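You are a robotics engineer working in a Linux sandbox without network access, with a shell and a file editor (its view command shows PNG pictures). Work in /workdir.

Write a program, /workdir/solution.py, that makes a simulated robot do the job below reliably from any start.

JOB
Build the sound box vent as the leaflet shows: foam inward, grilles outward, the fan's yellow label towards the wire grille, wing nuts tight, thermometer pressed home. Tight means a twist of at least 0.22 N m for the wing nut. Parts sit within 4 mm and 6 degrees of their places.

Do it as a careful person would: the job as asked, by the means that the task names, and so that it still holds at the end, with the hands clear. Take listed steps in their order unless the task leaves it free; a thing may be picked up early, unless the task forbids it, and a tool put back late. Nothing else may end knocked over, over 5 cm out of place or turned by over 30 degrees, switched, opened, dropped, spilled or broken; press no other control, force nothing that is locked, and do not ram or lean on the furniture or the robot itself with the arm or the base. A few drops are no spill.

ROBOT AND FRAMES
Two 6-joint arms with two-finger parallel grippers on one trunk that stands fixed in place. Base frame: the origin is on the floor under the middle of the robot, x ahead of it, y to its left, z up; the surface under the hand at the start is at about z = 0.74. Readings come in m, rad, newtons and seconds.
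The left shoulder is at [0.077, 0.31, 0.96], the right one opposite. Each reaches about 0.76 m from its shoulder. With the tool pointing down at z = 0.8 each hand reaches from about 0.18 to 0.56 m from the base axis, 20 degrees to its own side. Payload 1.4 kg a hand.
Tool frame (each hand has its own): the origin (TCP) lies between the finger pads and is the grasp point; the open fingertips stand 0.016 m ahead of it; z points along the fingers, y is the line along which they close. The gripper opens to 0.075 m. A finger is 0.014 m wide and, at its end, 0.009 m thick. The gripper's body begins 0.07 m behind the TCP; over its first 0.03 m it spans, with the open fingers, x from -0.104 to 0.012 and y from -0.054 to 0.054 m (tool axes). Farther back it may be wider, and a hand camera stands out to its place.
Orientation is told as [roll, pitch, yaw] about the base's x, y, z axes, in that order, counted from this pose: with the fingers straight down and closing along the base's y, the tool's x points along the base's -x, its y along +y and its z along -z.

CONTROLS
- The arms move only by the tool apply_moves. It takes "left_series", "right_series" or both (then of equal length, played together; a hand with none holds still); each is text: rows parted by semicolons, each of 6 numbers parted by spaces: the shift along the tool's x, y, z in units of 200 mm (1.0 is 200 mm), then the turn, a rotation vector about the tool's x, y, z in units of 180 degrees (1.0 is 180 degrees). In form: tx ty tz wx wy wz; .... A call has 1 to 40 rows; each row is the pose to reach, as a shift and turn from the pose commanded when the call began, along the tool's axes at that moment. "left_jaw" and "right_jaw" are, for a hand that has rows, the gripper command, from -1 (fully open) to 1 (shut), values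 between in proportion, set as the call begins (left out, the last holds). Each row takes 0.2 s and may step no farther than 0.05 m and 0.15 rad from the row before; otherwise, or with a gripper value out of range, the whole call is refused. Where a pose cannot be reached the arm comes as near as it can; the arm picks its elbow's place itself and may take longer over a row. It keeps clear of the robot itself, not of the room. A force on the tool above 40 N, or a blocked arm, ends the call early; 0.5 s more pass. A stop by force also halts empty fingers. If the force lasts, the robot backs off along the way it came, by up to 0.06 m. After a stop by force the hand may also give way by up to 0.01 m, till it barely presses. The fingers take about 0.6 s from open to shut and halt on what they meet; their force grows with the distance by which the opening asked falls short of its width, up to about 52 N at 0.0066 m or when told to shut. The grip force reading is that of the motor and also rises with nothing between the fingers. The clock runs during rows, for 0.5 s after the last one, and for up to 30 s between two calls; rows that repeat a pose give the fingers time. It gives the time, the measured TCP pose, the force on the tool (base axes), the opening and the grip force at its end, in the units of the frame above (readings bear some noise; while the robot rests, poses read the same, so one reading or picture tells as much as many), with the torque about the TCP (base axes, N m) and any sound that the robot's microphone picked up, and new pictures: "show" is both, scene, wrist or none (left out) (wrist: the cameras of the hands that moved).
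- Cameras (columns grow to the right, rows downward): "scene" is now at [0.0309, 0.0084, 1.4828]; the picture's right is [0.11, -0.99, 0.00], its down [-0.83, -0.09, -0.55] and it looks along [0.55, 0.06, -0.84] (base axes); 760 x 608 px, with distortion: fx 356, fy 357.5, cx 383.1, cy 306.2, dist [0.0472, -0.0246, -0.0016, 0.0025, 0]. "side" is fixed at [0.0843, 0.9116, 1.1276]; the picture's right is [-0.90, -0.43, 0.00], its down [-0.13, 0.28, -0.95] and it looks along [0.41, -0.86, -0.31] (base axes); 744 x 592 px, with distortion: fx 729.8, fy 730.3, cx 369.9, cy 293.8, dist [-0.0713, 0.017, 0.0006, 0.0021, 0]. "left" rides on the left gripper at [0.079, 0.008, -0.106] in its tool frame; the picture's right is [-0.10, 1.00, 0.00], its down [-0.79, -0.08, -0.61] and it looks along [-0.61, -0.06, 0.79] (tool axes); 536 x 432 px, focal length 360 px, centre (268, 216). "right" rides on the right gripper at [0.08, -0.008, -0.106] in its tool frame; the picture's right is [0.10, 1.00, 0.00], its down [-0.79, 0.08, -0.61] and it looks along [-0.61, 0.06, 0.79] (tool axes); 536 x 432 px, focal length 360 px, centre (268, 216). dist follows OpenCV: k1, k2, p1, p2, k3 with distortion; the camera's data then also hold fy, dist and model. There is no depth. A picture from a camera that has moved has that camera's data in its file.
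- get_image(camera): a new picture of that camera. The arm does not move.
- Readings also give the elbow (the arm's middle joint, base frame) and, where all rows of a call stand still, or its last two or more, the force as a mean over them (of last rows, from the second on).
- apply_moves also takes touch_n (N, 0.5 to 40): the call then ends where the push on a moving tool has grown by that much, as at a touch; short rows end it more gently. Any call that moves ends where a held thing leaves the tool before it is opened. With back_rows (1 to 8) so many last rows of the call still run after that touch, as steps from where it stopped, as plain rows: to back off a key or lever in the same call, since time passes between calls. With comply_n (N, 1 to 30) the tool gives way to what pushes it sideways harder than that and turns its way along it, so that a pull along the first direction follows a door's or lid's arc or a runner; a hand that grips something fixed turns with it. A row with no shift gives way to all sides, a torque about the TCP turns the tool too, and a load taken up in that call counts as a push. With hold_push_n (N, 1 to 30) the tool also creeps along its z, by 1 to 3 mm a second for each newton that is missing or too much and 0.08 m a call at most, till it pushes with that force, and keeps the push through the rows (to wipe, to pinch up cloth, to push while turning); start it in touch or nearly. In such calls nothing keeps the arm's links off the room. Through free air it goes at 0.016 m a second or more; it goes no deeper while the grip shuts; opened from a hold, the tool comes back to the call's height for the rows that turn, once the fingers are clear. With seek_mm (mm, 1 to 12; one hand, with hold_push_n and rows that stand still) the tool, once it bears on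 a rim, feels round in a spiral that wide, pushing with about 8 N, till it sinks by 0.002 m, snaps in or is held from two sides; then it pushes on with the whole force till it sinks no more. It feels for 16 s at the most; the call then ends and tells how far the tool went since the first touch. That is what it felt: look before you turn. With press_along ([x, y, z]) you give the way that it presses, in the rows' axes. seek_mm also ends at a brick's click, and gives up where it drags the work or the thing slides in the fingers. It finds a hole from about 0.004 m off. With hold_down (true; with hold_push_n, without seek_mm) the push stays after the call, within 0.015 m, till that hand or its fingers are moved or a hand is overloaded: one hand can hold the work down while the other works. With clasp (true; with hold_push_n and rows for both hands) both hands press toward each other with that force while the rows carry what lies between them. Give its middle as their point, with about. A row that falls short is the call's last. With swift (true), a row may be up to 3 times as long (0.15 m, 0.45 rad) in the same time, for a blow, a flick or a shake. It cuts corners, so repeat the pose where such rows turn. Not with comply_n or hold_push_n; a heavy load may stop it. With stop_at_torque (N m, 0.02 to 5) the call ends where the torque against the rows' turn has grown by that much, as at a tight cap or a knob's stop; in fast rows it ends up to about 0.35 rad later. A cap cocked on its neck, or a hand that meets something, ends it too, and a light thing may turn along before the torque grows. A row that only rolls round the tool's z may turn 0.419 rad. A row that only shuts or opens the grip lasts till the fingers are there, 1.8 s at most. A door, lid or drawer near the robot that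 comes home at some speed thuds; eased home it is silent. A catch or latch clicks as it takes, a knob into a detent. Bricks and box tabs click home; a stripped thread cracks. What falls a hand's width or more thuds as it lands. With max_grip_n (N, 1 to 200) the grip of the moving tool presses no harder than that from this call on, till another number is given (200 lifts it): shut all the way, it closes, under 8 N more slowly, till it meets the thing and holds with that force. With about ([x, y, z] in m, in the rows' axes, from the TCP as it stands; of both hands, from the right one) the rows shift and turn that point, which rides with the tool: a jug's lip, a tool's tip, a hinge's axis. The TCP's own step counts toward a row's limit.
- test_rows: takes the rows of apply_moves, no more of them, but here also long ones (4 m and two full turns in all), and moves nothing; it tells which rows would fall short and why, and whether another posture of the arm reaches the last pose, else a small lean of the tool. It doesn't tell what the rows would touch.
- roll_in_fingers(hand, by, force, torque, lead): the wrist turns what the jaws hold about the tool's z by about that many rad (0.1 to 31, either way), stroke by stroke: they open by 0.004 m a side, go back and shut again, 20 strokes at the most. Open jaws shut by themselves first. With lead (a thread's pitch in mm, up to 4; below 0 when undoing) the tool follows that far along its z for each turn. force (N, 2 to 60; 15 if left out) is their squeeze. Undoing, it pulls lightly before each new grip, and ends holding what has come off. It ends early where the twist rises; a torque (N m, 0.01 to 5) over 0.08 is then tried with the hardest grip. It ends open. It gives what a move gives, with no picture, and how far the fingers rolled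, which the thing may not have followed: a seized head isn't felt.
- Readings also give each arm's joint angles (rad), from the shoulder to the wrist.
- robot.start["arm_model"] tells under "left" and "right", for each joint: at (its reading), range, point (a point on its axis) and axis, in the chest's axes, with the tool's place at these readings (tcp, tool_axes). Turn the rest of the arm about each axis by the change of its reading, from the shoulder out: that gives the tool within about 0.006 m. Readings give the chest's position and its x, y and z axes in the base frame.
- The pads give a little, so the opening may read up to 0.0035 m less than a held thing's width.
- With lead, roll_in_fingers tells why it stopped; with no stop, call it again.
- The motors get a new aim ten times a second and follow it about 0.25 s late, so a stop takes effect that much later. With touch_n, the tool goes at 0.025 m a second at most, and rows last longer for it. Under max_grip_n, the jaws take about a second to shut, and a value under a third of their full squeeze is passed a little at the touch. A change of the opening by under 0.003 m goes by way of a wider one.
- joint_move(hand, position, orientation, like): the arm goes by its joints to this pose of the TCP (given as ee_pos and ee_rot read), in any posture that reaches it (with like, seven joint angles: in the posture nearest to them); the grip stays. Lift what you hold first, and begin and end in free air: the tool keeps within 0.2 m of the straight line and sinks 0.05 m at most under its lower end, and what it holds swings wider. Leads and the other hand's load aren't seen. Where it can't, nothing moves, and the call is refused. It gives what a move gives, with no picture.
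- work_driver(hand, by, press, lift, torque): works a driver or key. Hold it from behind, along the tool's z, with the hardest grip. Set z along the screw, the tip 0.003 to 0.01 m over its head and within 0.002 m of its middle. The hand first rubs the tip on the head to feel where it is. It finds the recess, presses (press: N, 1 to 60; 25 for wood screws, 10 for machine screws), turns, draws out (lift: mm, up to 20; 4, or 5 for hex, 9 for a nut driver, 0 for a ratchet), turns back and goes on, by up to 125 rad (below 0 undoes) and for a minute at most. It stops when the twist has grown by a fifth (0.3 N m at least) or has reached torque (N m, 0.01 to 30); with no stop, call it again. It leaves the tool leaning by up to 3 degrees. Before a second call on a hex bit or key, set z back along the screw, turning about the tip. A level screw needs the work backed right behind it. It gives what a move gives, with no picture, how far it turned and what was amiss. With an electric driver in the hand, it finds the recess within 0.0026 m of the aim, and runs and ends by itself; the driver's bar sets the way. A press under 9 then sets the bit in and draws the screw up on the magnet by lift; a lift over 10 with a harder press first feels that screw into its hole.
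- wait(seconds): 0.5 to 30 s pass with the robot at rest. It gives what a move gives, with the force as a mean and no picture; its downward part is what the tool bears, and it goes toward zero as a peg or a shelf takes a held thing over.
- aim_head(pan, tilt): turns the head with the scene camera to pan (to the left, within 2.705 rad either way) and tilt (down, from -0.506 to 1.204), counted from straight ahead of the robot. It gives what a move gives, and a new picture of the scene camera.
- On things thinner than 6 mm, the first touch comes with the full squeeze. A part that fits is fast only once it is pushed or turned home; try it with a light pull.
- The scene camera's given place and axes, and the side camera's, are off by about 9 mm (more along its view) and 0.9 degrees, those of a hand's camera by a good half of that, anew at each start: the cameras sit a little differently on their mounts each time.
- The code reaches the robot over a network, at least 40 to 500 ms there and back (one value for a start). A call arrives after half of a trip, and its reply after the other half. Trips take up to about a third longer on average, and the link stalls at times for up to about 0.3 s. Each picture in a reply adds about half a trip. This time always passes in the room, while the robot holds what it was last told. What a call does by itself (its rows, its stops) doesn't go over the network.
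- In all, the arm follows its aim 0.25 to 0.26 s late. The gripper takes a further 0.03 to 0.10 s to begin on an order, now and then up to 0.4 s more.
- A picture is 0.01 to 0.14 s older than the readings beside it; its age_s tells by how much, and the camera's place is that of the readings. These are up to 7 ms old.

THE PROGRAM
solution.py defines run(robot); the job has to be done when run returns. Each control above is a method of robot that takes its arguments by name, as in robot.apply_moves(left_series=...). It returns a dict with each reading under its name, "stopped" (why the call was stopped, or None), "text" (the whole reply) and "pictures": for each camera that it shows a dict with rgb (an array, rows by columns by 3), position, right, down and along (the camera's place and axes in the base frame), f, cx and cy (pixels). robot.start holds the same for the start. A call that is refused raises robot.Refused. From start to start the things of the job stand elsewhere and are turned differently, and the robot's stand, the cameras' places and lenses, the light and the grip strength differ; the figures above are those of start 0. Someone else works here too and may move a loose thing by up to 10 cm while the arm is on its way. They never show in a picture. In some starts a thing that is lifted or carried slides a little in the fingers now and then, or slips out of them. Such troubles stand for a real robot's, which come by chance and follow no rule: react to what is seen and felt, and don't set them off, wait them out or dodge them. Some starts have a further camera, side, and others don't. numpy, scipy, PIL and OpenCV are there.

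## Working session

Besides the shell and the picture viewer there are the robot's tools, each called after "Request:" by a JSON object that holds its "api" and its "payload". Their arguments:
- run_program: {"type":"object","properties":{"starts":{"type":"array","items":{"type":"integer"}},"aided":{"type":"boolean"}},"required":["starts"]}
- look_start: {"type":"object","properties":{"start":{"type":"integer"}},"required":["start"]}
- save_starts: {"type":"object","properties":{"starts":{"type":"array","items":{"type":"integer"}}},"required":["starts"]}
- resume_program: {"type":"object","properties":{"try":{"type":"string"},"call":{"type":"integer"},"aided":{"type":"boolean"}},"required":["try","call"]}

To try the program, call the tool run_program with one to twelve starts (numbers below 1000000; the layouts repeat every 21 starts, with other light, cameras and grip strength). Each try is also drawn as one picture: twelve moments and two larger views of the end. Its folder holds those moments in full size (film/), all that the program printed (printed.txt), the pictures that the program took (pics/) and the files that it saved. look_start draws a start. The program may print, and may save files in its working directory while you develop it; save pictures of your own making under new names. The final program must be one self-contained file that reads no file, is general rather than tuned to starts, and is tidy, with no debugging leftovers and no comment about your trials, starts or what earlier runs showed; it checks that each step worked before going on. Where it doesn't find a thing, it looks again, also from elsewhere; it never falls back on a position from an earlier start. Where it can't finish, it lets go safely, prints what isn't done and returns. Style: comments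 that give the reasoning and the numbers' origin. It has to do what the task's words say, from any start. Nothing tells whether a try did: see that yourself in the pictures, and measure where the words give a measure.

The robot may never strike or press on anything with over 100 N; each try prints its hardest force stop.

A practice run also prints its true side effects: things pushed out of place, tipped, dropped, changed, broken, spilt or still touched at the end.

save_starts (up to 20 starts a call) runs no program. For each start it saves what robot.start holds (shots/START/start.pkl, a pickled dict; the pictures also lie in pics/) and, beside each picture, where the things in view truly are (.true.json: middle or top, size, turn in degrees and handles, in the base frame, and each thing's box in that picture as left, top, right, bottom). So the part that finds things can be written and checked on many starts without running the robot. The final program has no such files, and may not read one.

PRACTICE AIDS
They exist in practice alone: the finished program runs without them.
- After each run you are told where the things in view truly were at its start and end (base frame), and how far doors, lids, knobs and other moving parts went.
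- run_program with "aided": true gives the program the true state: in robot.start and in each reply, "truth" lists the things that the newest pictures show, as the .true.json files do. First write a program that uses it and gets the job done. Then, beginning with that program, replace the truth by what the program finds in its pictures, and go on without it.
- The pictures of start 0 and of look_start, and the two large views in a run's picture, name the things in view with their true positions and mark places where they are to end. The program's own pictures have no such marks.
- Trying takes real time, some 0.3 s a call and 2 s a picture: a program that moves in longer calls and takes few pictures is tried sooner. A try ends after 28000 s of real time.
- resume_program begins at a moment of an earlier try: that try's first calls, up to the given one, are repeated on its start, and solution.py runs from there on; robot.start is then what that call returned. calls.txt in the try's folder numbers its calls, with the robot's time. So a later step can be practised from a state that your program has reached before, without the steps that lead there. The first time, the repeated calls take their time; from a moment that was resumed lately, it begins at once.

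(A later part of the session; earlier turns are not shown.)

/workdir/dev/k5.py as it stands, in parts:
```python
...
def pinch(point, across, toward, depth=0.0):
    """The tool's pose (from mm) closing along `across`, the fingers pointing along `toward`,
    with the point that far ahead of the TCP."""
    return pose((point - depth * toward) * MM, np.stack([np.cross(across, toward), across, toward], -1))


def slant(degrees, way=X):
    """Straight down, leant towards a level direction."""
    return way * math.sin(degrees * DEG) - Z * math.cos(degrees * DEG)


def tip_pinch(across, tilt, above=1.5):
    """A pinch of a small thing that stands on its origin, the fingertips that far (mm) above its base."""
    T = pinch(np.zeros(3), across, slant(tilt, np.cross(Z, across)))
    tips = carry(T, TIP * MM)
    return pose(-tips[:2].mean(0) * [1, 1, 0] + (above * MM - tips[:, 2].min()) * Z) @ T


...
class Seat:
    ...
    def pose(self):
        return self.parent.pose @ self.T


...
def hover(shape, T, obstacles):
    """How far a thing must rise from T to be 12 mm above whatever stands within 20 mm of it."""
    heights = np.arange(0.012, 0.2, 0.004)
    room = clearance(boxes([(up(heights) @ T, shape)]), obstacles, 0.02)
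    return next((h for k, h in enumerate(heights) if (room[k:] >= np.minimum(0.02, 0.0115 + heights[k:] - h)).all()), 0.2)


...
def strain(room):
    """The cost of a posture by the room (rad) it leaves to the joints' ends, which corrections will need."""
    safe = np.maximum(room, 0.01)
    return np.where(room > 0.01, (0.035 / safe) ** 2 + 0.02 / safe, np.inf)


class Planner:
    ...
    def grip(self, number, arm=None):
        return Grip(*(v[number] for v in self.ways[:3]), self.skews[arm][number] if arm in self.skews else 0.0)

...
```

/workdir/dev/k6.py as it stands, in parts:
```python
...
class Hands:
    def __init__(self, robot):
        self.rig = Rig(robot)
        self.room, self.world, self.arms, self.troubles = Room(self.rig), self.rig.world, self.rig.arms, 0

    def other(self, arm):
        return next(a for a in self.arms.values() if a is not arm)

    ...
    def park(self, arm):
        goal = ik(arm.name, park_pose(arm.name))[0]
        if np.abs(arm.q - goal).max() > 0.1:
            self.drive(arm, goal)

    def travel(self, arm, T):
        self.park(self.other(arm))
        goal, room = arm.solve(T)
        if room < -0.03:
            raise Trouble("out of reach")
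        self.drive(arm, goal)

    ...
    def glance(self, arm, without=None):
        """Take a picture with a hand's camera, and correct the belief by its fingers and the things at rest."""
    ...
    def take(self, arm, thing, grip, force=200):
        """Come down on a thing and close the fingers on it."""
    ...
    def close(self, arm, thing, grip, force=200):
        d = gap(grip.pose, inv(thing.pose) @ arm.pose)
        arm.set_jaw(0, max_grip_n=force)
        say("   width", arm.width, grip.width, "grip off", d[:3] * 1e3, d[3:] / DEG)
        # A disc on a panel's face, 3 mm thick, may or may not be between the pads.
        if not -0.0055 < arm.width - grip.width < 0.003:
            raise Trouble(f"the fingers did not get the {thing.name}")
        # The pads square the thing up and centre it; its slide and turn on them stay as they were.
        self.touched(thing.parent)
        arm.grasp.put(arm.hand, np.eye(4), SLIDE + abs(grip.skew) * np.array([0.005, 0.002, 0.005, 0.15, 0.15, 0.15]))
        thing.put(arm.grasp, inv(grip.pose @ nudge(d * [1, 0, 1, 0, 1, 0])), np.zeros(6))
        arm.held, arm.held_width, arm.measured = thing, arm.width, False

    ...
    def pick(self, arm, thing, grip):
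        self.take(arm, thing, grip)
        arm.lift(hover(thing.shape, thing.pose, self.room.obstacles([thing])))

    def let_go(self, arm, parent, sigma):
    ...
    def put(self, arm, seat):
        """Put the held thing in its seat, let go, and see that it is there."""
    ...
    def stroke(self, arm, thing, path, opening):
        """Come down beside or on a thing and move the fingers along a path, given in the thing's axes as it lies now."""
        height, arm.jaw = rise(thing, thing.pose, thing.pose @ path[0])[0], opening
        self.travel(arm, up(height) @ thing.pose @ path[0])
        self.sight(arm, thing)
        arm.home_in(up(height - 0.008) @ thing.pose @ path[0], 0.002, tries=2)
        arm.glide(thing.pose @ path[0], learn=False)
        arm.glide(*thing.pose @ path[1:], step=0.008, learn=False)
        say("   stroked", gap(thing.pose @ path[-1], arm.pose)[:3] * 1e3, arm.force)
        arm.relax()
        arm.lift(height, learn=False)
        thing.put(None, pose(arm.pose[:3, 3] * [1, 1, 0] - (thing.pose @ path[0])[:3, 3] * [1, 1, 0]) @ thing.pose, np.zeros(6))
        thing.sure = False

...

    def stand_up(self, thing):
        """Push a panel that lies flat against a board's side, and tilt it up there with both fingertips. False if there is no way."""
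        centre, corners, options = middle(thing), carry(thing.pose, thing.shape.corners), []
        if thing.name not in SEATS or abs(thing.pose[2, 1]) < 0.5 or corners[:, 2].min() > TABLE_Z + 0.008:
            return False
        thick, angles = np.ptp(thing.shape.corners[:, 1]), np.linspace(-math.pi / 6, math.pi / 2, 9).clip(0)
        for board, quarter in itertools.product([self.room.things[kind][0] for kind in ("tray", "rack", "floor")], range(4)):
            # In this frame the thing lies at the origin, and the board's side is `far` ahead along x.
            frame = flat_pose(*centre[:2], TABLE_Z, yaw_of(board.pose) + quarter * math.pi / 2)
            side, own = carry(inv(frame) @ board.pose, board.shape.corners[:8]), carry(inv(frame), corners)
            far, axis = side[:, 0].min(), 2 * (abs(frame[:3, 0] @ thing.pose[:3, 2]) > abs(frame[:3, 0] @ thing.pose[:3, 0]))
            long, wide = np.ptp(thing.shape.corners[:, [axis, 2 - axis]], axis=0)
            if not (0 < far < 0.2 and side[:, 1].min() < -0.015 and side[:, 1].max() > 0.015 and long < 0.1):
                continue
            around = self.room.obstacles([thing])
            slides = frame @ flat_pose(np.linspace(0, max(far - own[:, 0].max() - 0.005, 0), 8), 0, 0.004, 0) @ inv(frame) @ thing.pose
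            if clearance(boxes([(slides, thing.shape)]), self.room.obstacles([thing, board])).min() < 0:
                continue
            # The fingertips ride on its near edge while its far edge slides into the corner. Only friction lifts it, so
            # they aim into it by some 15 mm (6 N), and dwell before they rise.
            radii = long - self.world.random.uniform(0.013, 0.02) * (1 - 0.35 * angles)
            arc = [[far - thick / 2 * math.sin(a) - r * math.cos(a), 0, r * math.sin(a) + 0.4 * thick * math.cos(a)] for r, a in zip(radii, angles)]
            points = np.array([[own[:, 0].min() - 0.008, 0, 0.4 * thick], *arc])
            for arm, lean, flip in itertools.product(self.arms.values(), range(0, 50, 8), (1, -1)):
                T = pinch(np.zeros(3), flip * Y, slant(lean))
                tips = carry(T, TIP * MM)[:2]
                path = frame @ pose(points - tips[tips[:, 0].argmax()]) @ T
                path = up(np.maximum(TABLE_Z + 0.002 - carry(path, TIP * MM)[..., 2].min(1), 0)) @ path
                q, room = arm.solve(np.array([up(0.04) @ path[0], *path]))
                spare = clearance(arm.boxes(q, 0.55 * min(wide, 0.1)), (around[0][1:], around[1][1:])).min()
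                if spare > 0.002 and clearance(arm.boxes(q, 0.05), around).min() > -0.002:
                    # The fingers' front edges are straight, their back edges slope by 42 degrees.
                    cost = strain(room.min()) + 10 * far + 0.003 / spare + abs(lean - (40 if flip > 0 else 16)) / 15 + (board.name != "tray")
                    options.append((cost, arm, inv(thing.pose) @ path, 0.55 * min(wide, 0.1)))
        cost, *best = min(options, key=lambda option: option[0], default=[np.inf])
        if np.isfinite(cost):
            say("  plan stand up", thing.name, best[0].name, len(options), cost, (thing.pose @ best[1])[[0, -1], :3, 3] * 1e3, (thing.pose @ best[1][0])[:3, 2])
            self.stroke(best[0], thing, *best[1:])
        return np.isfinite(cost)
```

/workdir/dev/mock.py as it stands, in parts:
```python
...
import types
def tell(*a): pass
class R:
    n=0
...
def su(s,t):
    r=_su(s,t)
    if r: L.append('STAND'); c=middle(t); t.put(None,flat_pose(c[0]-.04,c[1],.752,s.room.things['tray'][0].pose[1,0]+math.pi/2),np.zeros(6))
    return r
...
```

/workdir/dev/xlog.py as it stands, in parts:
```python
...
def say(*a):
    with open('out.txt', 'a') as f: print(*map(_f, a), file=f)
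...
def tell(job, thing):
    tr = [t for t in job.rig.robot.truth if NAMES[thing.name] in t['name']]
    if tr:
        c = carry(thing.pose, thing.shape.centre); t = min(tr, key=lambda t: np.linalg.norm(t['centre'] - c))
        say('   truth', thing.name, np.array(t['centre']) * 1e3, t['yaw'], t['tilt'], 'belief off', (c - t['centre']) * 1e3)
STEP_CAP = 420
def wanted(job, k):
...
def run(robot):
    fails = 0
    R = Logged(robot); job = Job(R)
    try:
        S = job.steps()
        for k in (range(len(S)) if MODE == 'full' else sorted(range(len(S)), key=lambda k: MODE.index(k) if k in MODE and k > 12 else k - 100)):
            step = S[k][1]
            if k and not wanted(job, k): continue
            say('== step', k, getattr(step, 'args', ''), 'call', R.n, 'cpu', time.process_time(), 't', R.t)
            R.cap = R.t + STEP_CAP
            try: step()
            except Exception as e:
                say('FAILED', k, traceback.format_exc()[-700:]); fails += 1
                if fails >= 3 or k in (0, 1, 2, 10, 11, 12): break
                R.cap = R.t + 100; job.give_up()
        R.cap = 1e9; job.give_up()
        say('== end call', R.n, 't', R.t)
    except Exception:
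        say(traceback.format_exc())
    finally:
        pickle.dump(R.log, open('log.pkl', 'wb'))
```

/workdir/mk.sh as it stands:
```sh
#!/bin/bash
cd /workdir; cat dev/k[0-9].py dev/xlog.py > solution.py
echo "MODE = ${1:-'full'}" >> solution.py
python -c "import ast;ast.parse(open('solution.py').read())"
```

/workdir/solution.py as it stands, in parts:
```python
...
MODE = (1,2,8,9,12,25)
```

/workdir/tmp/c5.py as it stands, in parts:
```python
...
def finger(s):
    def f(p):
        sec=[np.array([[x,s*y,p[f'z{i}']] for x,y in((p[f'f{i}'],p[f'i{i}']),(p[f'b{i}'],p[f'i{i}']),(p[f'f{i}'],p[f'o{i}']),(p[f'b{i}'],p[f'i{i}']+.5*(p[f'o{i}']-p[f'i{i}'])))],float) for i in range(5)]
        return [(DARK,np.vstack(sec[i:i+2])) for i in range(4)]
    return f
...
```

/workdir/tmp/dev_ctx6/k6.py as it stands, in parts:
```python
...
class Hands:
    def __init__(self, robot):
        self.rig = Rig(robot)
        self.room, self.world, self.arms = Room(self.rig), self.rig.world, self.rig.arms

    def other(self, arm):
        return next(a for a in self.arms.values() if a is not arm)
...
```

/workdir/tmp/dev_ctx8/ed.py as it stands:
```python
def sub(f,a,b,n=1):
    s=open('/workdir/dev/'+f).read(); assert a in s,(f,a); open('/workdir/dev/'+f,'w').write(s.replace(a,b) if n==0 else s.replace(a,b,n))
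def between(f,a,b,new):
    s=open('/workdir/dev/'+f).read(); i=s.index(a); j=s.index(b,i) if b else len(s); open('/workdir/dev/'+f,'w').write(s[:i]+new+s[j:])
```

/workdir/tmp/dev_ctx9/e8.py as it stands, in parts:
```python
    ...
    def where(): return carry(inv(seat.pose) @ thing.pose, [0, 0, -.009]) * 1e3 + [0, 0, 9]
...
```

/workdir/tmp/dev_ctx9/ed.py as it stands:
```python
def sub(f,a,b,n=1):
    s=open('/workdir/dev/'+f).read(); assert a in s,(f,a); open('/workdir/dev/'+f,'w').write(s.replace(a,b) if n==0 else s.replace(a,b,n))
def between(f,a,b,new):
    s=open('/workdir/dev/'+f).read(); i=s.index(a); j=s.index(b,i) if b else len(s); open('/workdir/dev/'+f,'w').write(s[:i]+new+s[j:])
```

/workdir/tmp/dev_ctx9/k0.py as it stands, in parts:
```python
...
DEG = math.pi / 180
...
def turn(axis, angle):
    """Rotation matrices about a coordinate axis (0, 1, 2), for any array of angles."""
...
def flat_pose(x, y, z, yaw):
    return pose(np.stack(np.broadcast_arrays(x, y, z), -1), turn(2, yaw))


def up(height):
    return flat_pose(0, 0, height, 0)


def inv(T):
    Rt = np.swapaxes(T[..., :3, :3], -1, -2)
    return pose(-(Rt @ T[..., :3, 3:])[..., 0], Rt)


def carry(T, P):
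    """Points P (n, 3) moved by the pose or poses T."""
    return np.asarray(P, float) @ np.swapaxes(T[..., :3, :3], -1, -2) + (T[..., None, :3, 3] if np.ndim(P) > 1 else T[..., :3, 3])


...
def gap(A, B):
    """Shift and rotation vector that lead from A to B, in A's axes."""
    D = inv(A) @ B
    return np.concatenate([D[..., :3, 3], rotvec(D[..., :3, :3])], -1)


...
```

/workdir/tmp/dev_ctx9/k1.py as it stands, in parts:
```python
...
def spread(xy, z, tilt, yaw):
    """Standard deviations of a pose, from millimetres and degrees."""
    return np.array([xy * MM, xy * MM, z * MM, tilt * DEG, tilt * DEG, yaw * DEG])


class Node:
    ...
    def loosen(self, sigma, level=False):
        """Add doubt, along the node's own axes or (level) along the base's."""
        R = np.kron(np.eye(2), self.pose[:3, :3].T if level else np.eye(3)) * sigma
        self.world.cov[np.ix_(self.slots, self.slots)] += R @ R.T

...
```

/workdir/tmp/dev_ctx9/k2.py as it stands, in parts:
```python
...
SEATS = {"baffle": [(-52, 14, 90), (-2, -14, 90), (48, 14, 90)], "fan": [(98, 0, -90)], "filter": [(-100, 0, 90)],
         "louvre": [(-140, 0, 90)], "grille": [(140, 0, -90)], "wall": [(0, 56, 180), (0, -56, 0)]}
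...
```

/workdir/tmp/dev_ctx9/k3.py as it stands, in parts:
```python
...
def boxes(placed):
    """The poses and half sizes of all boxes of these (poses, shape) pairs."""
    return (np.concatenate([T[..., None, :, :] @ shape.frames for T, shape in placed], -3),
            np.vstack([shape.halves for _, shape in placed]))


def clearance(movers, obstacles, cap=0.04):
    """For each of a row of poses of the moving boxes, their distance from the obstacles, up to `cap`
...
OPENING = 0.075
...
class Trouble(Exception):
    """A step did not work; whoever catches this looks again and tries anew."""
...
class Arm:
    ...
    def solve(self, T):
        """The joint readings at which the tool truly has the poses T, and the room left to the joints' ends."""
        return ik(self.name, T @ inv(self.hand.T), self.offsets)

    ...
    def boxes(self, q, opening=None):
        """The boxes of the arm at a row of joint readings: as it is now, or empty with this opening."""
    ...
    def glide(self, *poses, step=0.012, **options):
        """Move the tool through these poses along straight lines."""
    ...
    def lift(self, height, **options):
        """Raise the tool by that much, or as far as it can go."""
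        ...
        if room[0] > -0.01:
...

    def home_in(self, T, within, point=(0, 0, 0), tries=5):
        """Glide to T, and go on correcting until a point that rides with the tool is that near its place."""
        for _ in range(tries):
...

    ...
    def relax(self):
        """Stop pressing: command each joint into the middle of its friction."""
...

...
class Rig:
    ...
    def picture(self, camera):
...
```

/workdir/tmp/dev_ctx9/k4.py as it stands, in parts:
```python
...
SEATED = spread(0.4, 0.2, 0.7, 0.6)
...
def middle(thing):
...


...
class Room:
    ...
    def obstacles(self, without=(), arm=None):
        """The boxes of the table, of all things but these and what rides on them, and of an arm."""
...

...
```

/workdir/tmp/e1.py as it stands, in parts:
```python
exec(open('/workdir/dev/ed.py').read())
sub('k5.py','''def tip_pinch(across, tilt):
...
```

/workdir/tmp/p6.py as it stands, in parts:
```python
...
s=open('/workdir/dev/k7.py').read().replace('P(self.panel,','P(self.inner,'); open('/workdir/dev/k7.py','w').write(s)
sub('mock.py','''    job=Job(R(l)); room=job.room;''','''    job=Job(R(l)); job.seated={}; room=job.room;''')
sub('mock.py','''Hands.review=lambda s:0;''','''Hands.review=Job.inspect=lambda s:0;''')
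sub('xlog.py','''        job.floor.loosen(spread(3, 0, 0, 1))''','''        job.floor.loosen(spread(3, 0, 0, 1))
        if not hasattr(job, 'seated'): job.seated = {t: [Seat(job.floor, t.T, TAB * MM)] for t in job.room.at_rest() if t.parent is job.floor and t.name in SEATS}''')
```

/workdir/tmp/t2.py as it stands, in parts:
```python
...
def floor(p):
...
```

View /workdir/tmp/a.png

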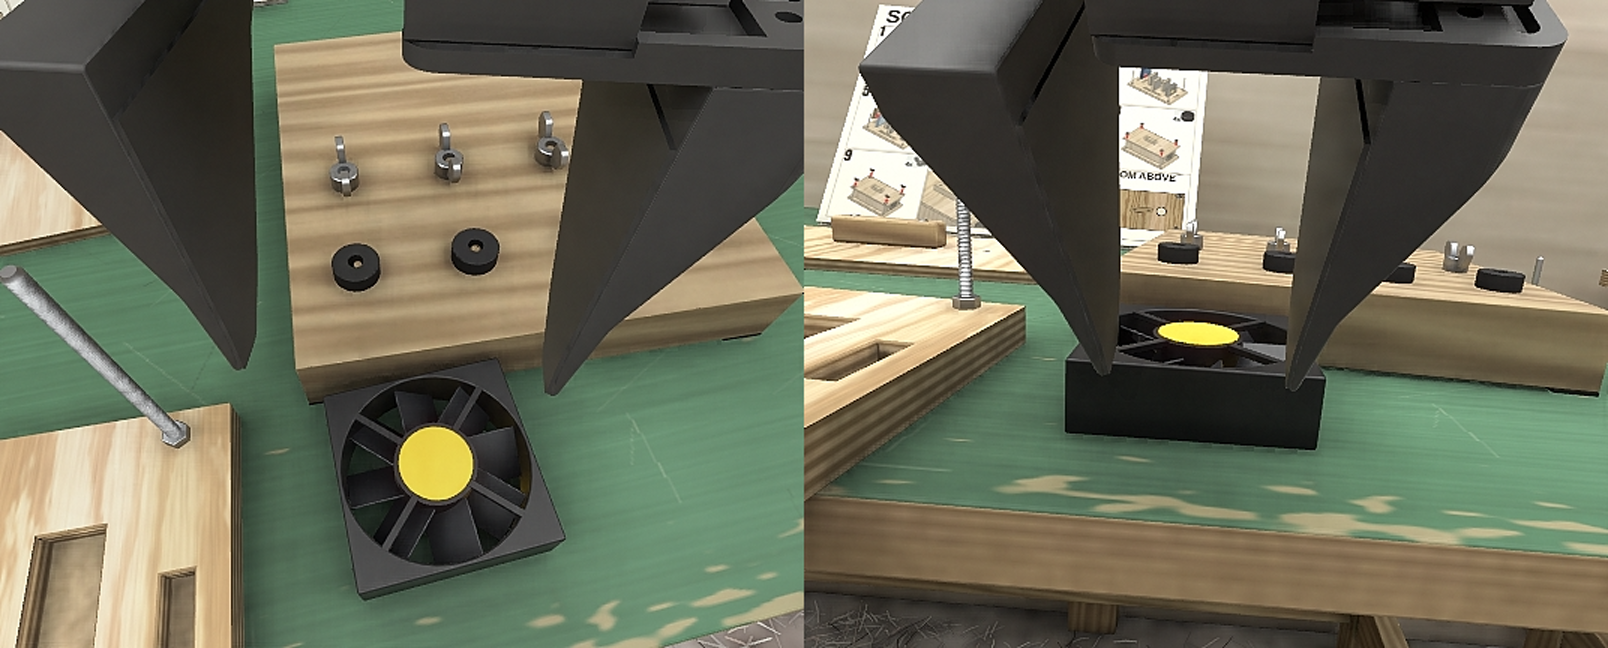

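```bash
cd /workdir; cat > tmp/e2.py <<'EOF'
exec(open('/workdir/dev/ed.py').read())
between('k6.py','            # The fingertips ride on its near edge while','        cost, *best = min(options','''            # A pad rides on its near edge while its far edge slides into the corner. Only friction lifts it, so the
            # pad aims into it by some 12 mm (5 N), and dwells before it rises.
            radii = long - self.world.random.uniform(0.01, 0.016) * (1 - 0.25 * angles)
            arc = [[far - thick / 2 * math.sin(a) - r * math.cos(a), 0, r * math.sin(a) + high * math.cos(a)] for r, a in zip(radii, angles)]
            points = np.array([[own[:, 0].min() - 0.008, 0, high], *arc])
            # The open hand leans so that its other finger stands over the thing.
            for arm, lean, aside, flip in itertools.product(self.arms.values(), (20, 28), range(-30, 31, 15), (1, -1)):
                T = pose(R=turn(0, aside * DEG)) @ pinch(np.zeros(3), flip * slant(lean + 90), slant(lean))
                path = frame @ pose(points - carry(T, np.array([0.002, -flip * OPENING / 2, 0.0156]))) @ T
                q, room = arm.solve(np.array([up(0.04) @ path[0], *path]))
                spare = clearance(arm.boxes(q, OPENING), (around[0][1:], around[1][1:])).min()
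                if spare > 0.002 and clearance(arm.boxes(q, OPENING), around).min() > 0:
                    cost = strain(room.min()) + 10 * far + 0.003 / spare + abs(aside) / 20 + lean / 20 + (board.name != "tray")
                    options.append((cost, board, arm, inv(thing.pose) @ path))
''')
between('k6.py','        cost, *best = min(options',None,'''        cost, *best = min(options, key=lambda option: option[0], default=[np.inf])
        if np.isfinite(cost):
            board, arm, path = best
            say("  plan stand up", thing.name, arm.name, len(options), cost, (thing.pose @ path)[[0, -1], :3, 3] * 1e3, (thing.pose @ path[0])[:3, 2])
            self.stroke(arm, thing, path, OPENING)
            board.loosen(spread(6, 0, 0, 2), True)
        return np.isfinite(cost)
''')
sub('k6.py','''        thick, angles = np.ptp(thing.shape.corners[:, 1]), np.linspace(-math.pi / 6, math.pi / 2, 9).clip(0)
''','''        thick, angles = np.ptp(thing.shape.corners[:, 1]), np.linspace(-math.pi / 8, math.pi / 2, 11).clip(0)
        high = max(0.55 * thick, 0.008)
''')
sub('k6.py','''            long, wide = np.ptp(thing.shape.corners[:, [axis, 2 - axis]], axis=0)
''','''            long = np.ptp(thing.shape.corners[:, axis])
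''')
sub('k6.py','tilt it up there with both fingertips.','tilt it up there with a finger.')
sub('k6.py','''        arm.glide(thing.pose @ path[0], learn=False)
        arm.glide(*thing.pose @ path[1:], step=0.008, learn=False)
''','''        arm.glide(thing.pose @ path[0], step=0.005, learn=False)
        for _T in (thing.pose @ path[1:]).reshape(-1, 1, 4, 4) if thing.name == "fan" and MODE != "full" else [thing.pose @ path[1:]]:  # DEV
            arm.glide(*_T, step=0.008, learn=False)  # DEV
            if len(_T) == 1 and thing.name == "fan": say("   at", gap(_T[0], arm.pose)[:3] * 1e3, arm.pose[:3, 3] * 1e3, arm.force); self.rig.picture(arm.name); tell(self, thing)  # DEV
''')
sub('k6.py','''        self.take(arm, thing, grip)
        arm.lift(hover(thing.shape, thing.pose, self.room.obstacles([thing])))
''','''        board = thing.parent
        self.take(arm, thing, grip)
        start = arm.pose
        arm.lift(hover(thing.shape, thing.pose, self.room.obstacles([thing])))
        if board and thing.name in SEATS:
            if (risen := arm.pose[2, 3] - start[2, 3]) < 0.015:
                arm.lift(0.022 - risen)
            say("   lifted", (arm.pose[2, 3] - start[2, 3]) * 1e3, arm.force)
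            # A tab that is cocked in its slot takes the board up with it. Free, a wall reads up to 4.5 N, the others 3 N.
            if -arm.force[2] > 4.6 + 1.5 * (thing.name == "wall") + 0.5 * self.troubles:
                arm.glide(start, step=0.005, touching=True)
                self.let_go(arm, board, SEATED)
                board.loosen(spread(4, 0, 0, 2), True)
                raise Trouble(f"the {thing.name} jams in its slot")
''')
sub('xlog.py','STEP_CAP = 420','STEP_CAP = 420')
sub('xlog.py','R.cap = R.t + STEP_CAP','R.cap = R.t + (STEP_CAP if MODE == "full" else 170)')
sub('xlog.py','if fails >= 3 or k in','if fails >= 3 or MODE != "full" or k in')
sub('mock.py','def tell(*a): pass','def tell(*a): pass\nMODE="full"')
EOF
python tmp/e2.py; ONLY="(6,7)" ./mockall.sh 1 12; cat tmp/mock_12.txt | cut -c1-200
```

```text
12 STAND fanR [] calls 31 rows 362 cpu 3
  plan drag [456.0 -28.0] 0.008 60 ([400.0 -28.0 -90.0])
  plan floor ((right [0.0 -74.0 9.0] [0.0 0.0 -1.0] table400,-28,-90)) 18.62 2 0
  plan stand up fan right 16 2.61 [406.0 -265.6 785.1 488.7 -270.1 844.5] [0.5 -0.0 -0.9]
  plan fan ((right [0.0 0.0 55.8] [-0.3 -0.0 -1.0] floor400,-126,-180)) 3.56 2 0
12 STAND fanR [] calls 31 rows 362 cpu 3
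```

```bash
cd /workdir; ./mk.sh "(1,2,12)"
```

```text
(no output)
```

Request:
{"api": "run_program", "payload": {"starts": [180,174], "aided": true}}

```text
start 180: the program ran to its end; ended at 288 s after 125 calls; force stops 0; side effects: none; picture: runs/028_start180/film.png
truly, at the start (base frame, m): vent floor middle [0.456, -0.028, 0.807], turned -90.0 degrees; side wall middle [0.569, 0.41, 0.797], turned 1.0 degrees; side wall middle [0.57, 0.355, 0.797], turned 1.0 degrees; foam baffle middle [0.467, 0.292, 0.797], turned 1.0 degrees; foam baffle middle [0.572, 0.295, 0.797], turned 1.0 degrees; foam baffle middle [0.504, 0.492, 0.788], turned -69.0 degrees; louvre panel middle [0.455, 0.233, 0.797], turned 1.0 degrees; wire grille panel middle [0.691, 0.239, 0.797], turned 1.0 degrees; blue dust filter middle [0.573, 0.238, 0.797], turned 1.0 degrees; cooling fan middle [0.431, -0.265, 0.752], turned 91.0 degrees; vent lid middle [0.691, -0.003, 0.755], turned -87.0 degrees; rubber buffer middle [0.522, -0.25, 0.782], turned -94.0 degrees; rubber buffer middle [0.519, -0.306, 0.782], turned -93.0 degrees; rubber buffer middle [0.516, -0.362, 0.782], turned -93.0 degrees; rubber buffer middle [0.512, -0.416, 0.782], turned -93.0 degrees; wing nut middle [0.581, -0.254, 0.787], turned -3.0 degrees
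truly, at the end (base frame, m): vent floor middle [0.407, -0.026, 0.807], turned -91.0 degrees; side wall middle [0.569, 0.41, 0.797], turned 1.0 degrees; side wall middle [0.57, 0.355, 0.797], turned 1.0 degrees; foam baffle middle [0.467, 0.292, 0.797], turned 1.0 degrees; foam baffle middle [0.572, 0.295, 0.797], turned 1.0 degrees; foam baffle middle [0.504, 0.492, 0.788], turned -69.0 degrees; louvre panel middle [0.455, 0.233, 0.797], turned 1.0 degrees; wire grille panel middle [0.691, 0.239, 0.797], turned 1.0 degrees; blue dust filter middle [0.573, 0.238, 0.797], turned 1.0 degrees; cooling fan middle [0.435, -0.269, 0.752], turned 87.0 degrees; vent lid middle [0.691, -0.003, 0.755], turned -87.0 degrees; rubber buffer middle [0.522, -0.25, 0.782], turned -94.0 degrees; rubber buffer middle [0.519, -0.306, 0.782], turned -93.0 degrees; rubber buffer middle [0.516, -0.362, 0.782], turned -93.0 degrees; rubber buffer middle [0.512, -0.416, 0.782], turned -93.0 degrees; wing nut middle [0.581, -0.254, 0.787], turned -3.0 degrees

start 174: the program ran to its end; ended at 264 s after 99 calls; force stops 0; side effects: none; picture: runs/028_start174/film.png
truly, at the start (base frame, m): vent floor middle [0.461, 0.033, 0.807], turned -90.0 degrees; side wall middle [0.565, 0.436, 0.797], turned -1.0 degrees; side wall middle [0.563, 0.381, 0.797], turned -1.0 degrees; foam baffle middle [0.457, 0.323, 0.797], turned -1.0 degrees; foam baffle middle [0.433, 0.516, 0.788], turned -34.0 degrees; foam baffle middle [0.621, 0.557, 0.788], turned 16.0 degrees; louvre panel middle [0.442, 0.265, 0.797], turned -1.0 degrees; wire grille panel middle [0.678, 0.259, 0.797], turned -1.0 degrees; blue dust filter middle [0.56, 0.264, 0.797], turned -1.0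 degrees; cooling fan middle [0.57, -0.203, 0.818], turned 113.0 degrees; vent lid middle [0.707, 0.044, 0.755], turned -94.0 degrees; rubber buffer middle [0.417, -0.189, 0.782], turned -90.0 degrees; rubber buffer middle [0.417, -0.244, 0.782], turned -90.0 degrees; rubber buffer middle [0.417, -0.299, 0.782], turned -90.0 degrees; rubber buffer middle [0.418, -0.354, 0.782], turned -90.0 degrees; wing nut middle [0.477, -0.189, 0.787], turned 0.0 degrees
truly, at the end (base frame, m): vent floor middle [0.421, 0.027, 0.807], turned -89.0 degrees; side wall middle [0.565, 0.436, 0.797], turned -1.0 degrees; side wall middle [0.563, 0.381, 0.797], turned -1.0 degrees; foam baffle middle [0.457, 0.323, 0.797], turned -1.0 degrees; foam baffle middle [0.433, 0.516, 0.788], turned -34.0 degrees; foam baffle middle [0.621, 0.557, 0.788], turned 16.0 degrees; louvre panel middle [0.442, 0.265, 0.797], turned -1.0 degrees; wire grille panel middle [0.678, 0.259, 0.797], turned -1.0 degrees; blue dust filter middle [0.56, 0.264, 0.797], turned -1.0 degrees; cooling fan middle [0.57, -0.203, 0.818], turned 113.0 degrees; vent lid middle [0.61, 0.066, 0.755], turned -89.0 degrees; rubber buffer middle [0.417, -0.189, 0.782], turned -90.0 degrees; rubber buffer middle [0.417, -0.244, 0.782], turned -90.0 degrees; rubber buffer middle [0.417, -0.299, 0.782], turned -90.0 degrees; rubber buffer middle [0.418, -0.354, 0.782], turned -90.0 degrees; wing nut middle [0.477, -0.189, 0.787], turned 0.0 degrees
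```

```bash
cd /workdir; grep -v "^      @" runs/028_start180/out.txt | awk '/== step 6/{f=1} f' | grep -v "confirm" | cut -c1-150 | head -62; echo; grep -v "^      @" runs/028_start174/out.txt | awk '/== step 12/{f=1} f' | grep -v "confirm\|glance" | cut -c1-170 | head -48
```

```text
== step 6 (fan 0) call 26 cpu 56.68 t 109.50
   glance right 0.54 0.73 [10.9 1.7 4.6] [0.0 -1.5 -0.1]
   find fan False 1.46 (0.35 25682.32 16906.03) (1.81 1.85 1.87 1.81 1.96) 2956 [418.5 -256.8 752.5] [0.0 -1.0 0.0] 1.48
   glance right 0.63 0.76 [-2.4 -13.9 1.8] [-1.5 -0.5 -0.6]
   find fan False 2.10 (0.52 32867.77 20301.89) (2.01 2.05 1.98 1.89 2.60) 3028 [420.1 -256.8 752.7] [-1.0 -0.0 0.0] 91.86
   truth fan [431.0 -265.0 752.0] 91.00 90 belief off [-10.9 8.2 0.7]
  plan stand up fan right 15 3.01 [395.2 -262.1 784.5 478.4 -265.0 841.5] [0.5 0.2 -0.9]
   glance right 0.42 0.51 [-1.0 -3.8 -7.2] [3.0 -0.3 -0.1]
   at [-1.0 7.5 -0.0] [420.5 -261.0 780.7] [-3.5 0.5 2.2]
   truth fan [435.0 -267.0 752.0] 87.00 90 belief off [-13.9 10.1 0.0]
   at [0.2 7.9 0.4] [420.4 -262.1 779.8] [0.7 1.8 0.1]
   truth fan [435.0 -268.0 752.0] 87.00 90 belief off [-13.9 11.1 0.0]
   at [0.5 7.3 0.4] [420.9 -262.5 780.0] [-2.6 0.9 -2.5]
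   truth fan [435.0 -268.0 753.0] 87.00 90 belief off [-13.9 11.1 -1.0]
   at [0.6 6.4 1.0] [420.0 -262.5 792.5] [-1.0 -0.1 -2.9]
   truth fan [435.0 -268.0 754.0] 87.00 88 belief off [-13.9 11.1 -2.0]
   at [-1.1 -1.3 -0.0] [427.0 -262.1 809.1] [0.4 0.4 -1.6]
   truth fan [435.0 -268.0 752.0] 87.00 90 belief off [-13.9 11.1 0.0]
   at [-0.8 -0.9 -0.5] [429.8 -262.6 819.8] [-0.8 0.7 -2.5]
   truth fan [435.0 -268.0 752.0] 87.00 90 belief off [-13.9 11.1 0.0]
   at [-1.2 -1.3 0.2] [436.4 -262.3 828.5] [-0.5 1.0 -2.2]
   truth fan [435.0 -268.0 752.0] 87.00 90 belief off [-13.9 11.1 0.0]
   at [-1.0 -0.8 0.5] [444.4 -262.5 834.9] [-1.9 1.0 0.2]
   truth fan [435.0 -268.0 752.0] 87.00 90 belief off [-13.9 11.1 0.0]
   at [-1.1 -0.5 1.0] [454.8 -262.6 839.0] [-2.4 0.6 0.5]
   truth fan [435.0 -268.0 752.0] 87.00 90 belief off [-13.9 11.1 0.0]
   at [-1.3 -0.1 -0.0] [466.0 -262.9 841.9] [-2.8 -0.9 0.6]
   truth fan [435.0 -268.0 752.0] 87.00 90 belief off [-13.9 11.1 0.0]
   at [-1.1 -0.7 -1.0] [479.4 -263.8 842.3] [-3.8 1.2 0.7]
   truth fan [435.0 -268.0 752.0] 87.00 90 belief off [-13.9 11.1 0.0]
   stroked [-1.1 -0.7 -1.0] [-3.8 1.2 0.7]
   glance right 0.48 0.74 [12.8 -4.0 4.8] [-0.6 -0.3 -0.2]
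   find fan False 1.81 (0.46 23614.02 16196.93) (1.78 1.67 1.81 1.74 1.56) 2665 [434.2 -260.8 752.9] [1.0 -0.0 0.0] -92.33
   glance right 0.56 0.77 [-3.4 -7.7 1.9] [-0.3 0.0 -0.0]
   find fan False 2.60 (0.68 34361.97 20962.79) (2.37 2.39 2.37 2.35 3.10) 3172 [427.5 -260.2 753.1] [-0.0 -1.0 0.0] 178.02
   truth fan [435.0 -268.0 752.0] 87.00 90 belief off [-7.5 7.8 1.1]
  plan stand up fan right 17 2.40 [405.2 -261.5 785.1 480.9 -263.9 843.1] [0.5 -0.0 -0.9]
   glance right 0.55 0.72 [-4.4 2.7 -5.9] [-1.4 0.1 0.3]
   at [0.5 -9.1 0.1] [418.9 -261.4 780.1] [-3.5 1.1 2.8]
   truth fan [435.0 -268.0 752.0] 87.00 90 belief off [-7.4 8.1 0.5]
   at [1.5 -8.7 0.0] [419.2 -260.4 780.4] [-1.2 0.4 -2.2]
   truth fan [435.0 -268.0 753.0] 87.00 90 belief off [-7.4 8.1 -0.5]
   at [0.4 -8.1 0.3] [419.8 -261.5 780.4] [-1.9 2.1 -1.1]
   truth fan [435.0 -268.0 753.0] 87.00 90 belief off [-7.4 8.1 -0.5]
   at [-0.5 -7.0 1.1] [419.4 -262.5 793.1] [-0.7 0.1 -1.5]
   truth fan [435.0 -269.0 752.0] 87.00 90 belief off [-7.4 9.1 0.5]
   at [0.5 1.7 -0.6] [427.2 -261.8 810.7] [0.0 0.2 -1.1]
   truth fan [435.0 -269.0 752.0] 87.00 90 belief off [-7.4 9.1 0.5]
   at [0.3 2.3 0.7] [431.8 -262.2 820.7] [-0.2 0.1 -1.6]
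   truth fan [435.0 -269.0 752.0] 87.00 90 belief off [-7.4 9.1 0.5]
   at [0.8 1.7 0.3] [437.3 -262.0 829.9] [0.7 0.3 -2.6]
   truth fan [435.0 -269.0 752.0] 87.00 90 belief off [-7.4 9.1 0.5]
   at [0.4 -1.1 1.4] [443.9 -262.6 834.7] [-1.6 1.8 -0.3]
   truth fan [435.0 -269.0 752.0] 87.00 90 belief off [-7.4 9.1 0.5]
   at [0.2 0.4 1.3] [455.8 -263.2 840.1] [-2.7 0.8 0.9]
   truth fan [435.0 -269.0 752.0] 87.00 90 belief off [-7.4 9.1 0.5]
   at [-0.6 -0.5 1.8] [467.5 -264.3 841.4] [-3.3 1.0 0.9]
   truth fan [435.0 -269.0 752.0] 87.00 90 belief off [-7.4 9.1 0.5]
   at [0.2 -0.5 0.8] [480.7 -263.9 841.6] [-2.5 -0.7 0.3]
   truth fan [435.0 -269.0 752.0] 87.00 90 belief off [-7.4 9.1 0.5]
   stroked [0.2 -0.5 0.8] [-2.5 -0.7 0.3]
   glance right 0.55 0.76 [-7.2 -6.0 -2.1] [0.1 0.4 -0.0]

== step 12  call 27 cpu 50.56 t 84.40
   find lid False 3.44 (0.82 115344.63 48606.12) (3.94 3.85 2.41 2.09 3.85) 10897 [708.5 44.0 754.4] [0.0 -0.0 1.0] -93.97
   truth lid [707.0 44.0 755.0] -94.00 0 belief off [1.5 -0.0 -0.6]
  plan drag [708.5 44.0] 0.008 60 ([600.0 64.0 -89.5])
  plan rake lid left 8 7.74 [708.5 44.0 754.4] [-64.0 13.5] [0.7 -0.4 -0.5] 12.05
   stroked [0.5 14.3 0.2] [4.6 -2.0 -0.9]
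   find lid False 3.44 (0.85 124626.43 52391.31) (3.94 3.85 2.44 1.98 3.83) 10993 [651.4 59.3 754.5] [-0.0 -0.0 1.0] -103.37
   truth lid [651.0 59.0 755.0] -103.00 0 belief off [0.4 0.3 -0.5]
  plan drag [651.4 59.4] 0.003219 60 ([595.0 69.4 -89.5])
  plan lid ((left [-3.0 -5.1 29.4] [0.0 0.5 -0.9] table600,69,-90)) 29.90 4 0
   width 0.0276 0.0268 grip off [0.4 -2.9 -8.7] [-0.3 0.3 -0.0]
   !! 49 stopped stopped in row 8 (left hand): the held thing left the tool; the commanded pose is now the measured one
   truth lid [631.0 63.0 755.0] -97.00 0 belief off [1.2 0.6 -0.7]
   !! 55 left hand out of reach, approached as far as the arm can row 4 (row 4: the arm can't take that pose from this posture; short by 0.007 m and 0.0 rad)
  plan drag [632.2 63.6] 0.005847 30 ([600.0 63.6 -89.5])
  plan lid ((left [-3.0 -4.3 29.1] [0.0 0.4 -0.9] table600,64,-89)) 29.33 2 0
   width 0.0277 0.02636 grip off [0.2 -4.3 -6.4] [0.2 0.3 -0.2]
   truth lid [606.0 66.0 755.0] -89.00 0 belief off [1.4 0.8 -0.7]
  plan lid ((left [-3.0 0.0 32.0] [0.5 0.0 -0.8] floor422,28,-89)) 9.99 2 8.00
  plan lid ((left [1.5 0.0 35.0] [0.5 0.0 -0.9] floor422,28,-89)) 8.22 2 12.00
   width 0.0238 0.0204 grip off [0.7 -0.6 1.2] [0.4 0.1 -0.3]
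  TROUBLE the fingers did not get the lid 80
   find lid False 3.45 (0.87 124064.84 52312.84) (3.95 3.12 2.43 2.81 3.85) 10945 [608.7 66.7 754.2] [0.0 -0.0 1.0] -88.96
   truth lid [607.0 66.0 755.0] -89.00 0 belief off [1.7 0.7 -0.8]
  plan lid ((left [-13.8 0.0 33.6] [0.5 0.0 -0.9] floor422,28,-89)) 8.82 2 12.00
   width 0.0244 0.0204 grip off [-0.8 -0.5 0.0] [0.2 0.0 -0.2]
  TROUBLE the fingers did not get the lid 90
   find rack False 2.74 (0.63 33861.96 15842.99) (3.24 1.12 0.98 0.87) 2161 [565.3 351.5 749.4] [-0.0 0.0 1.0] -1.56
   find tray False 2.77 (0.61 20118.02 8876.61) (3.27 2.48 2.24 2.01 1.99 2.47 2.26) 11713 [492.7 -271.4 758.5] [0.0 0.0 1.0] -0.05107
   find floor False 3.32 (0.78 20920.64 9779.86) (3.82 3.20 1.89 1.19 3.18) 11041 [422.0 28.4 806.3] [0.0 0.0 1.0] -89.66
   find lid False 2.87 (0.60 15317.15 6463.60) (3.37 3.31 2.01 1.32 3.31) 11041 [612.3 66.1 754.0] [-0.0 -0.0 1.0] -89.22
   find lid False 3.29 (0.77 145984.88 61411.84) (3.79 3.69 2.51 1.02 3.68) 11185 [611.9 66.2 754.3] [-0.0 -0.0 1.0] -89.29
   truth lid [610.0 66.0 755.0] -89.00 0 belief off [1.9 0.2 -0.7]
  plan lid ((left [-13.6 0.0 34.2] [0.5 0.0 -0.9] floor422,28,-89)) 9.96 2 12.00
FAILED 12 m, thing)
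    ~~~~~~~~~~^^^^^^^^^^^^
  File "solution.py", line 1628, in sight
    picture = self.rig.picture(arm.name)
  File "solution.py", line 984, in picture
    data = self.call("get_image", camera=camera)["pictures"][camera]
           ~~~~~~~~~^^^^^^^^^^^^^^^^^^^^^^^^^^^^
  File "solution.py", line 977, in call
    reply = getattr(self.robot, control)(**arguments)
  File "solution.py", line 2470, in f
    if s.t > s.cap: raise RuntimeError('step takes too long')
                    ^^^^^^^^^^^^^^^^^^^^^^^^^^^^^^^^^^^^^^^^^
RuntimeError: step takes too long
```

```bash
cd /workdir; cat > tmp/e3.py <<'EOF'
exec(open('/workdir/dev/ed.py').read())
sub('k6.py','''        # A disc on a panel's face, 3 mm thick, may or may not be between the pads.
        if not -0.0055 < arm.width - grip.width < 0.003:''','''        # A disc on a panel's face, 3 mm thick, may or may not be between the pads; a handle stays aslant till it is lifted.
        if not -0.0055 < arm.width - grip.width < 0.003 + 0.02 * abs(grip.skew):''')
sub('k6.py','arm.held, arm.held_width, arm.measured = thing, arm.width, False','arm.held, arm.held_width, arm.measured = thing, min(arm.width, grip.width), False')
sub('k6.py','''        if np.abs(arm.q - goal).max() > 0.1:
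''','''        if np.abs(arm.q - goal).max() > 0.1 and arm is not self.pinning:
''')
sub('k6.py','''        self.room, self.world, self.arms, self.troubles = Room(self.rig), self.rig.world, self.rig.arms, 0
''','''        self.room, self.world, self.arms = Room(self.rig), self.rig.world, self.rig.arms
        self.troubles, self.pinning = 0, None
''')
between('k6.py','    def stand_up(self, thing):','        centre, corners, options','''    @contextlib.contextmanager
    def pinned(self, arm, board, point):
        """Meanwhile press on a board with the shut fingers, well away from a point, if the hand can reach it."""
        low, high = board.shape.corners[:8].min(0)[:2] + 0.012, board.shape.corners[:8].max(0)[:2] - 0.012
        x, y, yaw = self.world.random.uniform([*low, 0], [*high, 2 * math.pi], (600, 3)).T
        tools = board.pose @ flat_pose(x, y, 0, yaw) @ np.array([tip_pinch(Y, tilt, 0) for tilt in (-20, 0, 20)] * 200)
        q, room = arm.solve(up(np.array([[0.004], [0.03], [-0.015]])) @ tools)
        spare = clearance(arm.boxes(q[1], 0.0), self.room.obstacles(), 0.025)
        spare = np.minimum(spare, 0.012 + clearance(arm.boxes(q[0], 0.0), self.room.obstacles(), 0.025))
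        far = np.linalg.norm(tools[:, :3, 3] - point, axis=1)
        cost = np.where((spare > 0.012) & (far > 0.22), strain(room.min(0)) - 100 * spare - 5 * far, np.inf)
        if np.isfinite(cost.min()):
            grip, arm.jaw = inv(board.pose) @ tools[cost.argmin()], 0.002
            say("  plan pin", arm.name, grip[:3, 3] * 1e3, cost.min())
            self.travel(arm, up(0.04) @ board.pose @ grip)
            self.glance(arm)
            arm.home_in(up(0.015) @ board.pose @ grip, 0.003, tries=2)
            # 15 mm too deep presses with some 10 N.
            arm.glide(up(-0.015) @ board.pose @ grip, step=0.004, learn=False)
            self.pinning = arm
        try:
            yield
        finally:
            if self.pinning:
                self.pinning = None
                arm.relax()
                arm.lift(0.04, learn=False)

    def stand_up(self, thing):
        """Push a panel that lies flat against a board's side, and tilt it up there with a finger. False if there is no way."""
''')
sub('k6.py','''            self.stroke(arm, thing, path, OPENING)
''','''            with self.pinned(self.other(arm), board, centre):
                self.stroke(arm, thing, path, OPENING)
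''')
sub('k6.py','''                    cost = strain(room.min()) + 10 * far + 0.003 / spare + abs(aside) / 20 + lean / 20 + (board.name != "tray")''',
'''                    # The tray's side is higher than the finger, so the push itself holds the thing down there.
                    cost = strain(room.min()) + 10 * far + 0.003 / spare + abs(aside) / 20 + lean / 20 + 8 * (board.name == "tray")''')
sub('k6.py','''pad aims into it by some 12 mm (5 N), and dwells before it rises.
            radii = long - self.world.random.uniform(0.01, 0.016) * (1 - 0.25 * angles)''','''pad aims into it by some 22 mm (8 N), and dwells before it rises.
            radii = long - self.world.random.uniform(0.02, 0.026) * (1 - 0.4 * angles)''')
sub('k6.py','high = max(0.55 * thick, 0.008)','high = max(0.6 * thick, 0.008)')
sub('mock.py',"if r: L.append('STAND'); c=middle(t); t.put(None,flat_pose(c[0]-.04,c[1],.752,s.room.things['tray'][0].pose[1,0]+math.pi/2),np.zeros(6))","if r: L.append('STAND'); t.put(None,flat_pose(.43,s.floor.pose[1,3]-.175,.752,0),np.zeros(6))")
EOF
python tmp/e3.py; ONLY="(6,7)" ./mockall.sh 1 12; cat tmp/mock_12.txt | cut -c1-200
```

```text
12 STAND fanL fanL [] calls 52 rows 712 cpu 10
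  plan drag [456.0 -28.0] 0.008 60 ([400.0 -28.0 -90.0])
  plan floor ((right [0.0 -74.0 9.0] [0.0 0.0 -1.0] table400,-28,-90)) 18.62 2 0
  plan stand up fan right 16 3.42 [424.8 -287.8 785.8 424.8 -174.7 841.7] [0.2 0.5 -0.9]
  plan pin left [-114.2 -13.8 17.5] -3.20
  plan fan ((left [0.0 0.0 55.8] [0.9 0.0 -0.4] table445,525,-40) (left [0.0 0.0 55.8] [-0.4 -0.0 -0.9] floor400,-126,-180)) 13.78 3 0
  plan fan ((left [28.9 0.0 55.8] [-0.4 -0.0 -0.9] floor400,-126,-180)) 6.55 2 -12.00
12 STAND fanL fanL [] calls 52 rows 712 cpu 10
```

```bash
cd /workdir; cat > tmp/e4.py <<'EOF'
exec(open('/workdir/dev/ed.py').read())
between('k6.py','        for _T in (thing.pose @ path[1:])','        say("   stroked"','''        arm.glide(*thing.pose @ path[1:], step=0.008, learn=False)
''')
sub('xlog.py','R.cap = R.t + (STEP_CAP if MODE == "full" else 170)','R.cap = min(R.t + (STEP_CAP if MODE == "full" else 170), 2900)')
EOF
python tmp/e4.py; ./mk.sh
```

```text
(no output)
```

Request:
{"api": "run_program", "payload": {"starts": [201,199]}}

```text
start 201: the program ran to its end; ended at 1517 s after 581 calls; force stops 0; side effects: none; picture: runs/029_start201/film.png
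truly, at the start (base frame, m): vent floor middle [0.456, -0.028, 0.807], turned -90.0 degrees; side wall middle [0.569, 0.41, 0.797], turned 1.0 degrees; side wall middle [0.57, 0.355, 0.797], turned 1.0 degrees; foam baffle middle [0.467, 0.292, 0.797], turned 1.0 degrees; foam baffle middle [0.572, 0.295, 0.797], turned 1.0 degrees; foam baffle middle [0.504, 0.492, 0.788], turned -69.0 degrees; louvre panel middle [0.455, 0.233, 0.797], turned 1.0 degrees; wire grille panel middle [0.691, 0.239, 0.797], turned 1.0 degrees; blue dust filter middle [0.573, 0.238, 0.797], turned 1.0 degrees; cooling fan middle [0.431, -0.265, 0.752], turned 91.0 degrees; vent lid middle [0.691, -0.003, 0.755], turned -87.0 degrees; rubber buffer middle [0.522, -0.25, 0.782], turned -94.0 degrees; rubber buffer middle [0.519, -0.306, 0.782], turned -93.0 degrees; rubber buffer middle [0.516, -0.362, 0.782], turned -93.0 degrees; rubber buffer middle [0.512, -0.416, 0.782], turned -93.0 degrees; wing nut middle [0.581, -0.254, 0.787], turned -3.0 degrees
truly, at the end (base frame, m): vent floor middle [0.372, -0.016, 0.807], turned -75.0 degrees; side wall middle [0.424, -0.001, 0.795], turned 105.0 degrees; side wall middle [0.321, -0.029, 0.795], turned -75.0 degrees; foam baffle middle [0.359, -0.017, 0.795], turned 15.0 degrees; foam baffle middle [0.398, -0.058, 0.795], turned 15.0 degrees; foam baffle middle [0.372, 0.038, 0.795], turned 15.0 degrees; louvre panel middle [0.335, 0.121, 0.795], turned -165.0 degrees; wire grille panel middle [0.41, -0.152, 0.795], turned 16.0 degrees; blue dust filter middle [0.346, 0.081, 0.795], turned 15.0 degrees; cooling fan middle [0.426, -0.232, 0.752], turned 105.0 degrees; vent lid middle [0.41, -0.022, 0.89], turned -87.0 degrees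; rubber buffer middle [0.522, -0.25, 0.782], turned -94.0 degrees; rubber buffer middle [0.519, -0.306, 0.782], turned -93.0 degrees; rubber buffer middle [0.516, -0.362, 0.782], turned -93.0 degrees; rubber buffer middle [0.512, -0.416, 0.782], turned -93.0 degrees; wing nut middle [0.581, -0.254, 0.787], turned -3.0 degrees

start 199: the program ran to its end; ended at 1630 s after 613 calls; force stops 0; side effects: sv floor is still touched; picture: runs/029_start199/film.png
truly, at the start (base frame, m): vent floor middle [0.408, 0.112, 0.807], turned -92.0 degrees; side wall middle [0.51, 0.497, 0.797], turned 0.0 degrees; side wall middle [0.51, 0.442, 0.797], turned 0.0 degrees; foam baffle middle [0.405, 0.382, 0.797], turned 0.0 degrees; foam baffle middle [0.431, 0.572, 0.788], turned -13.0 degrees; foam baffle middle [0.781, 0.354, 0.788], turned 19.0 degrees; louvre panel middle [0.392, 0.324, 0.797], turned 0.0 degrees; wire grille panel middle [0.628, 0.324, 0.797], turned 0.0 degrees; blue dust filter middle [0.51, 0.325, 0.797], turned 0.0 degrees; cooling fan middle [0.547, -0.162, 0.818], turned 10.0 degrees; vent lid middle [0.66, 0.122, 0.755], turned -90.0 degrees; rubber buffer middle [0.396, -0.145, 0.782], turned -80.0 degrees; rubber buffer middle [0.406, -0.2, 0.782], turned -80.0 degrees; rubber buffer middle [0.416, -0.254, 0.782], turned -80.0 degrees; rubber buffer middle [0.426, -0.308, 0.782], turned -80.0 degrees; wing nut middle [0.455, -0.135, 0.787], turned 10.0 degrees
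truly, at the end (base frame, m): vent floor middle [0.285, 0.104, 0.807], turned -113.0 degrees; side wall middle [0.335, 0.083, 0.796], turned 67.0 degrees; side wall middle [0.236, 0.124, 0.793], turned -113.0 degrees; foam baffle middle [0.279, 0.054, 0.794], turned -23.0 degrees; foam baffle middle [0.431, 0.572, 0.788], turned -13.0 degrees; foam baffle middle [0.314, 0.151, 0.807], turned -23.0 degrees; louvre panel middle [0.341, 0.234, 0.796], turned 157.0 degrees; wire grille panel middle [0.23, -0.027, 0.793], turned -23.0 degrees; blue dust filter middle [0.325, 0.196, 0.796], turned -23.0 degrees; cooling fan middle [0.247, 0.014, 0.784], turned -23.0 degrees; vent lid middle [0.511, 0.376, 0.775], turned -60.0 degrees; rubber buffer middle [0.396, -0.145, 0.782], turned -80.0 degrees; rubber buffer middle [0.406, -0.2, 0.782], turned -80.0 degrees; rubber buffer middle [0.416, -0.254, 0.782], turned -80.0 degrees; rubber buffer middle [0.426, -0.308, 0.782], turned -80.0 degrees; wing nut middle [0.455, -0.135, 0.787], turned 10.0 degrees
```

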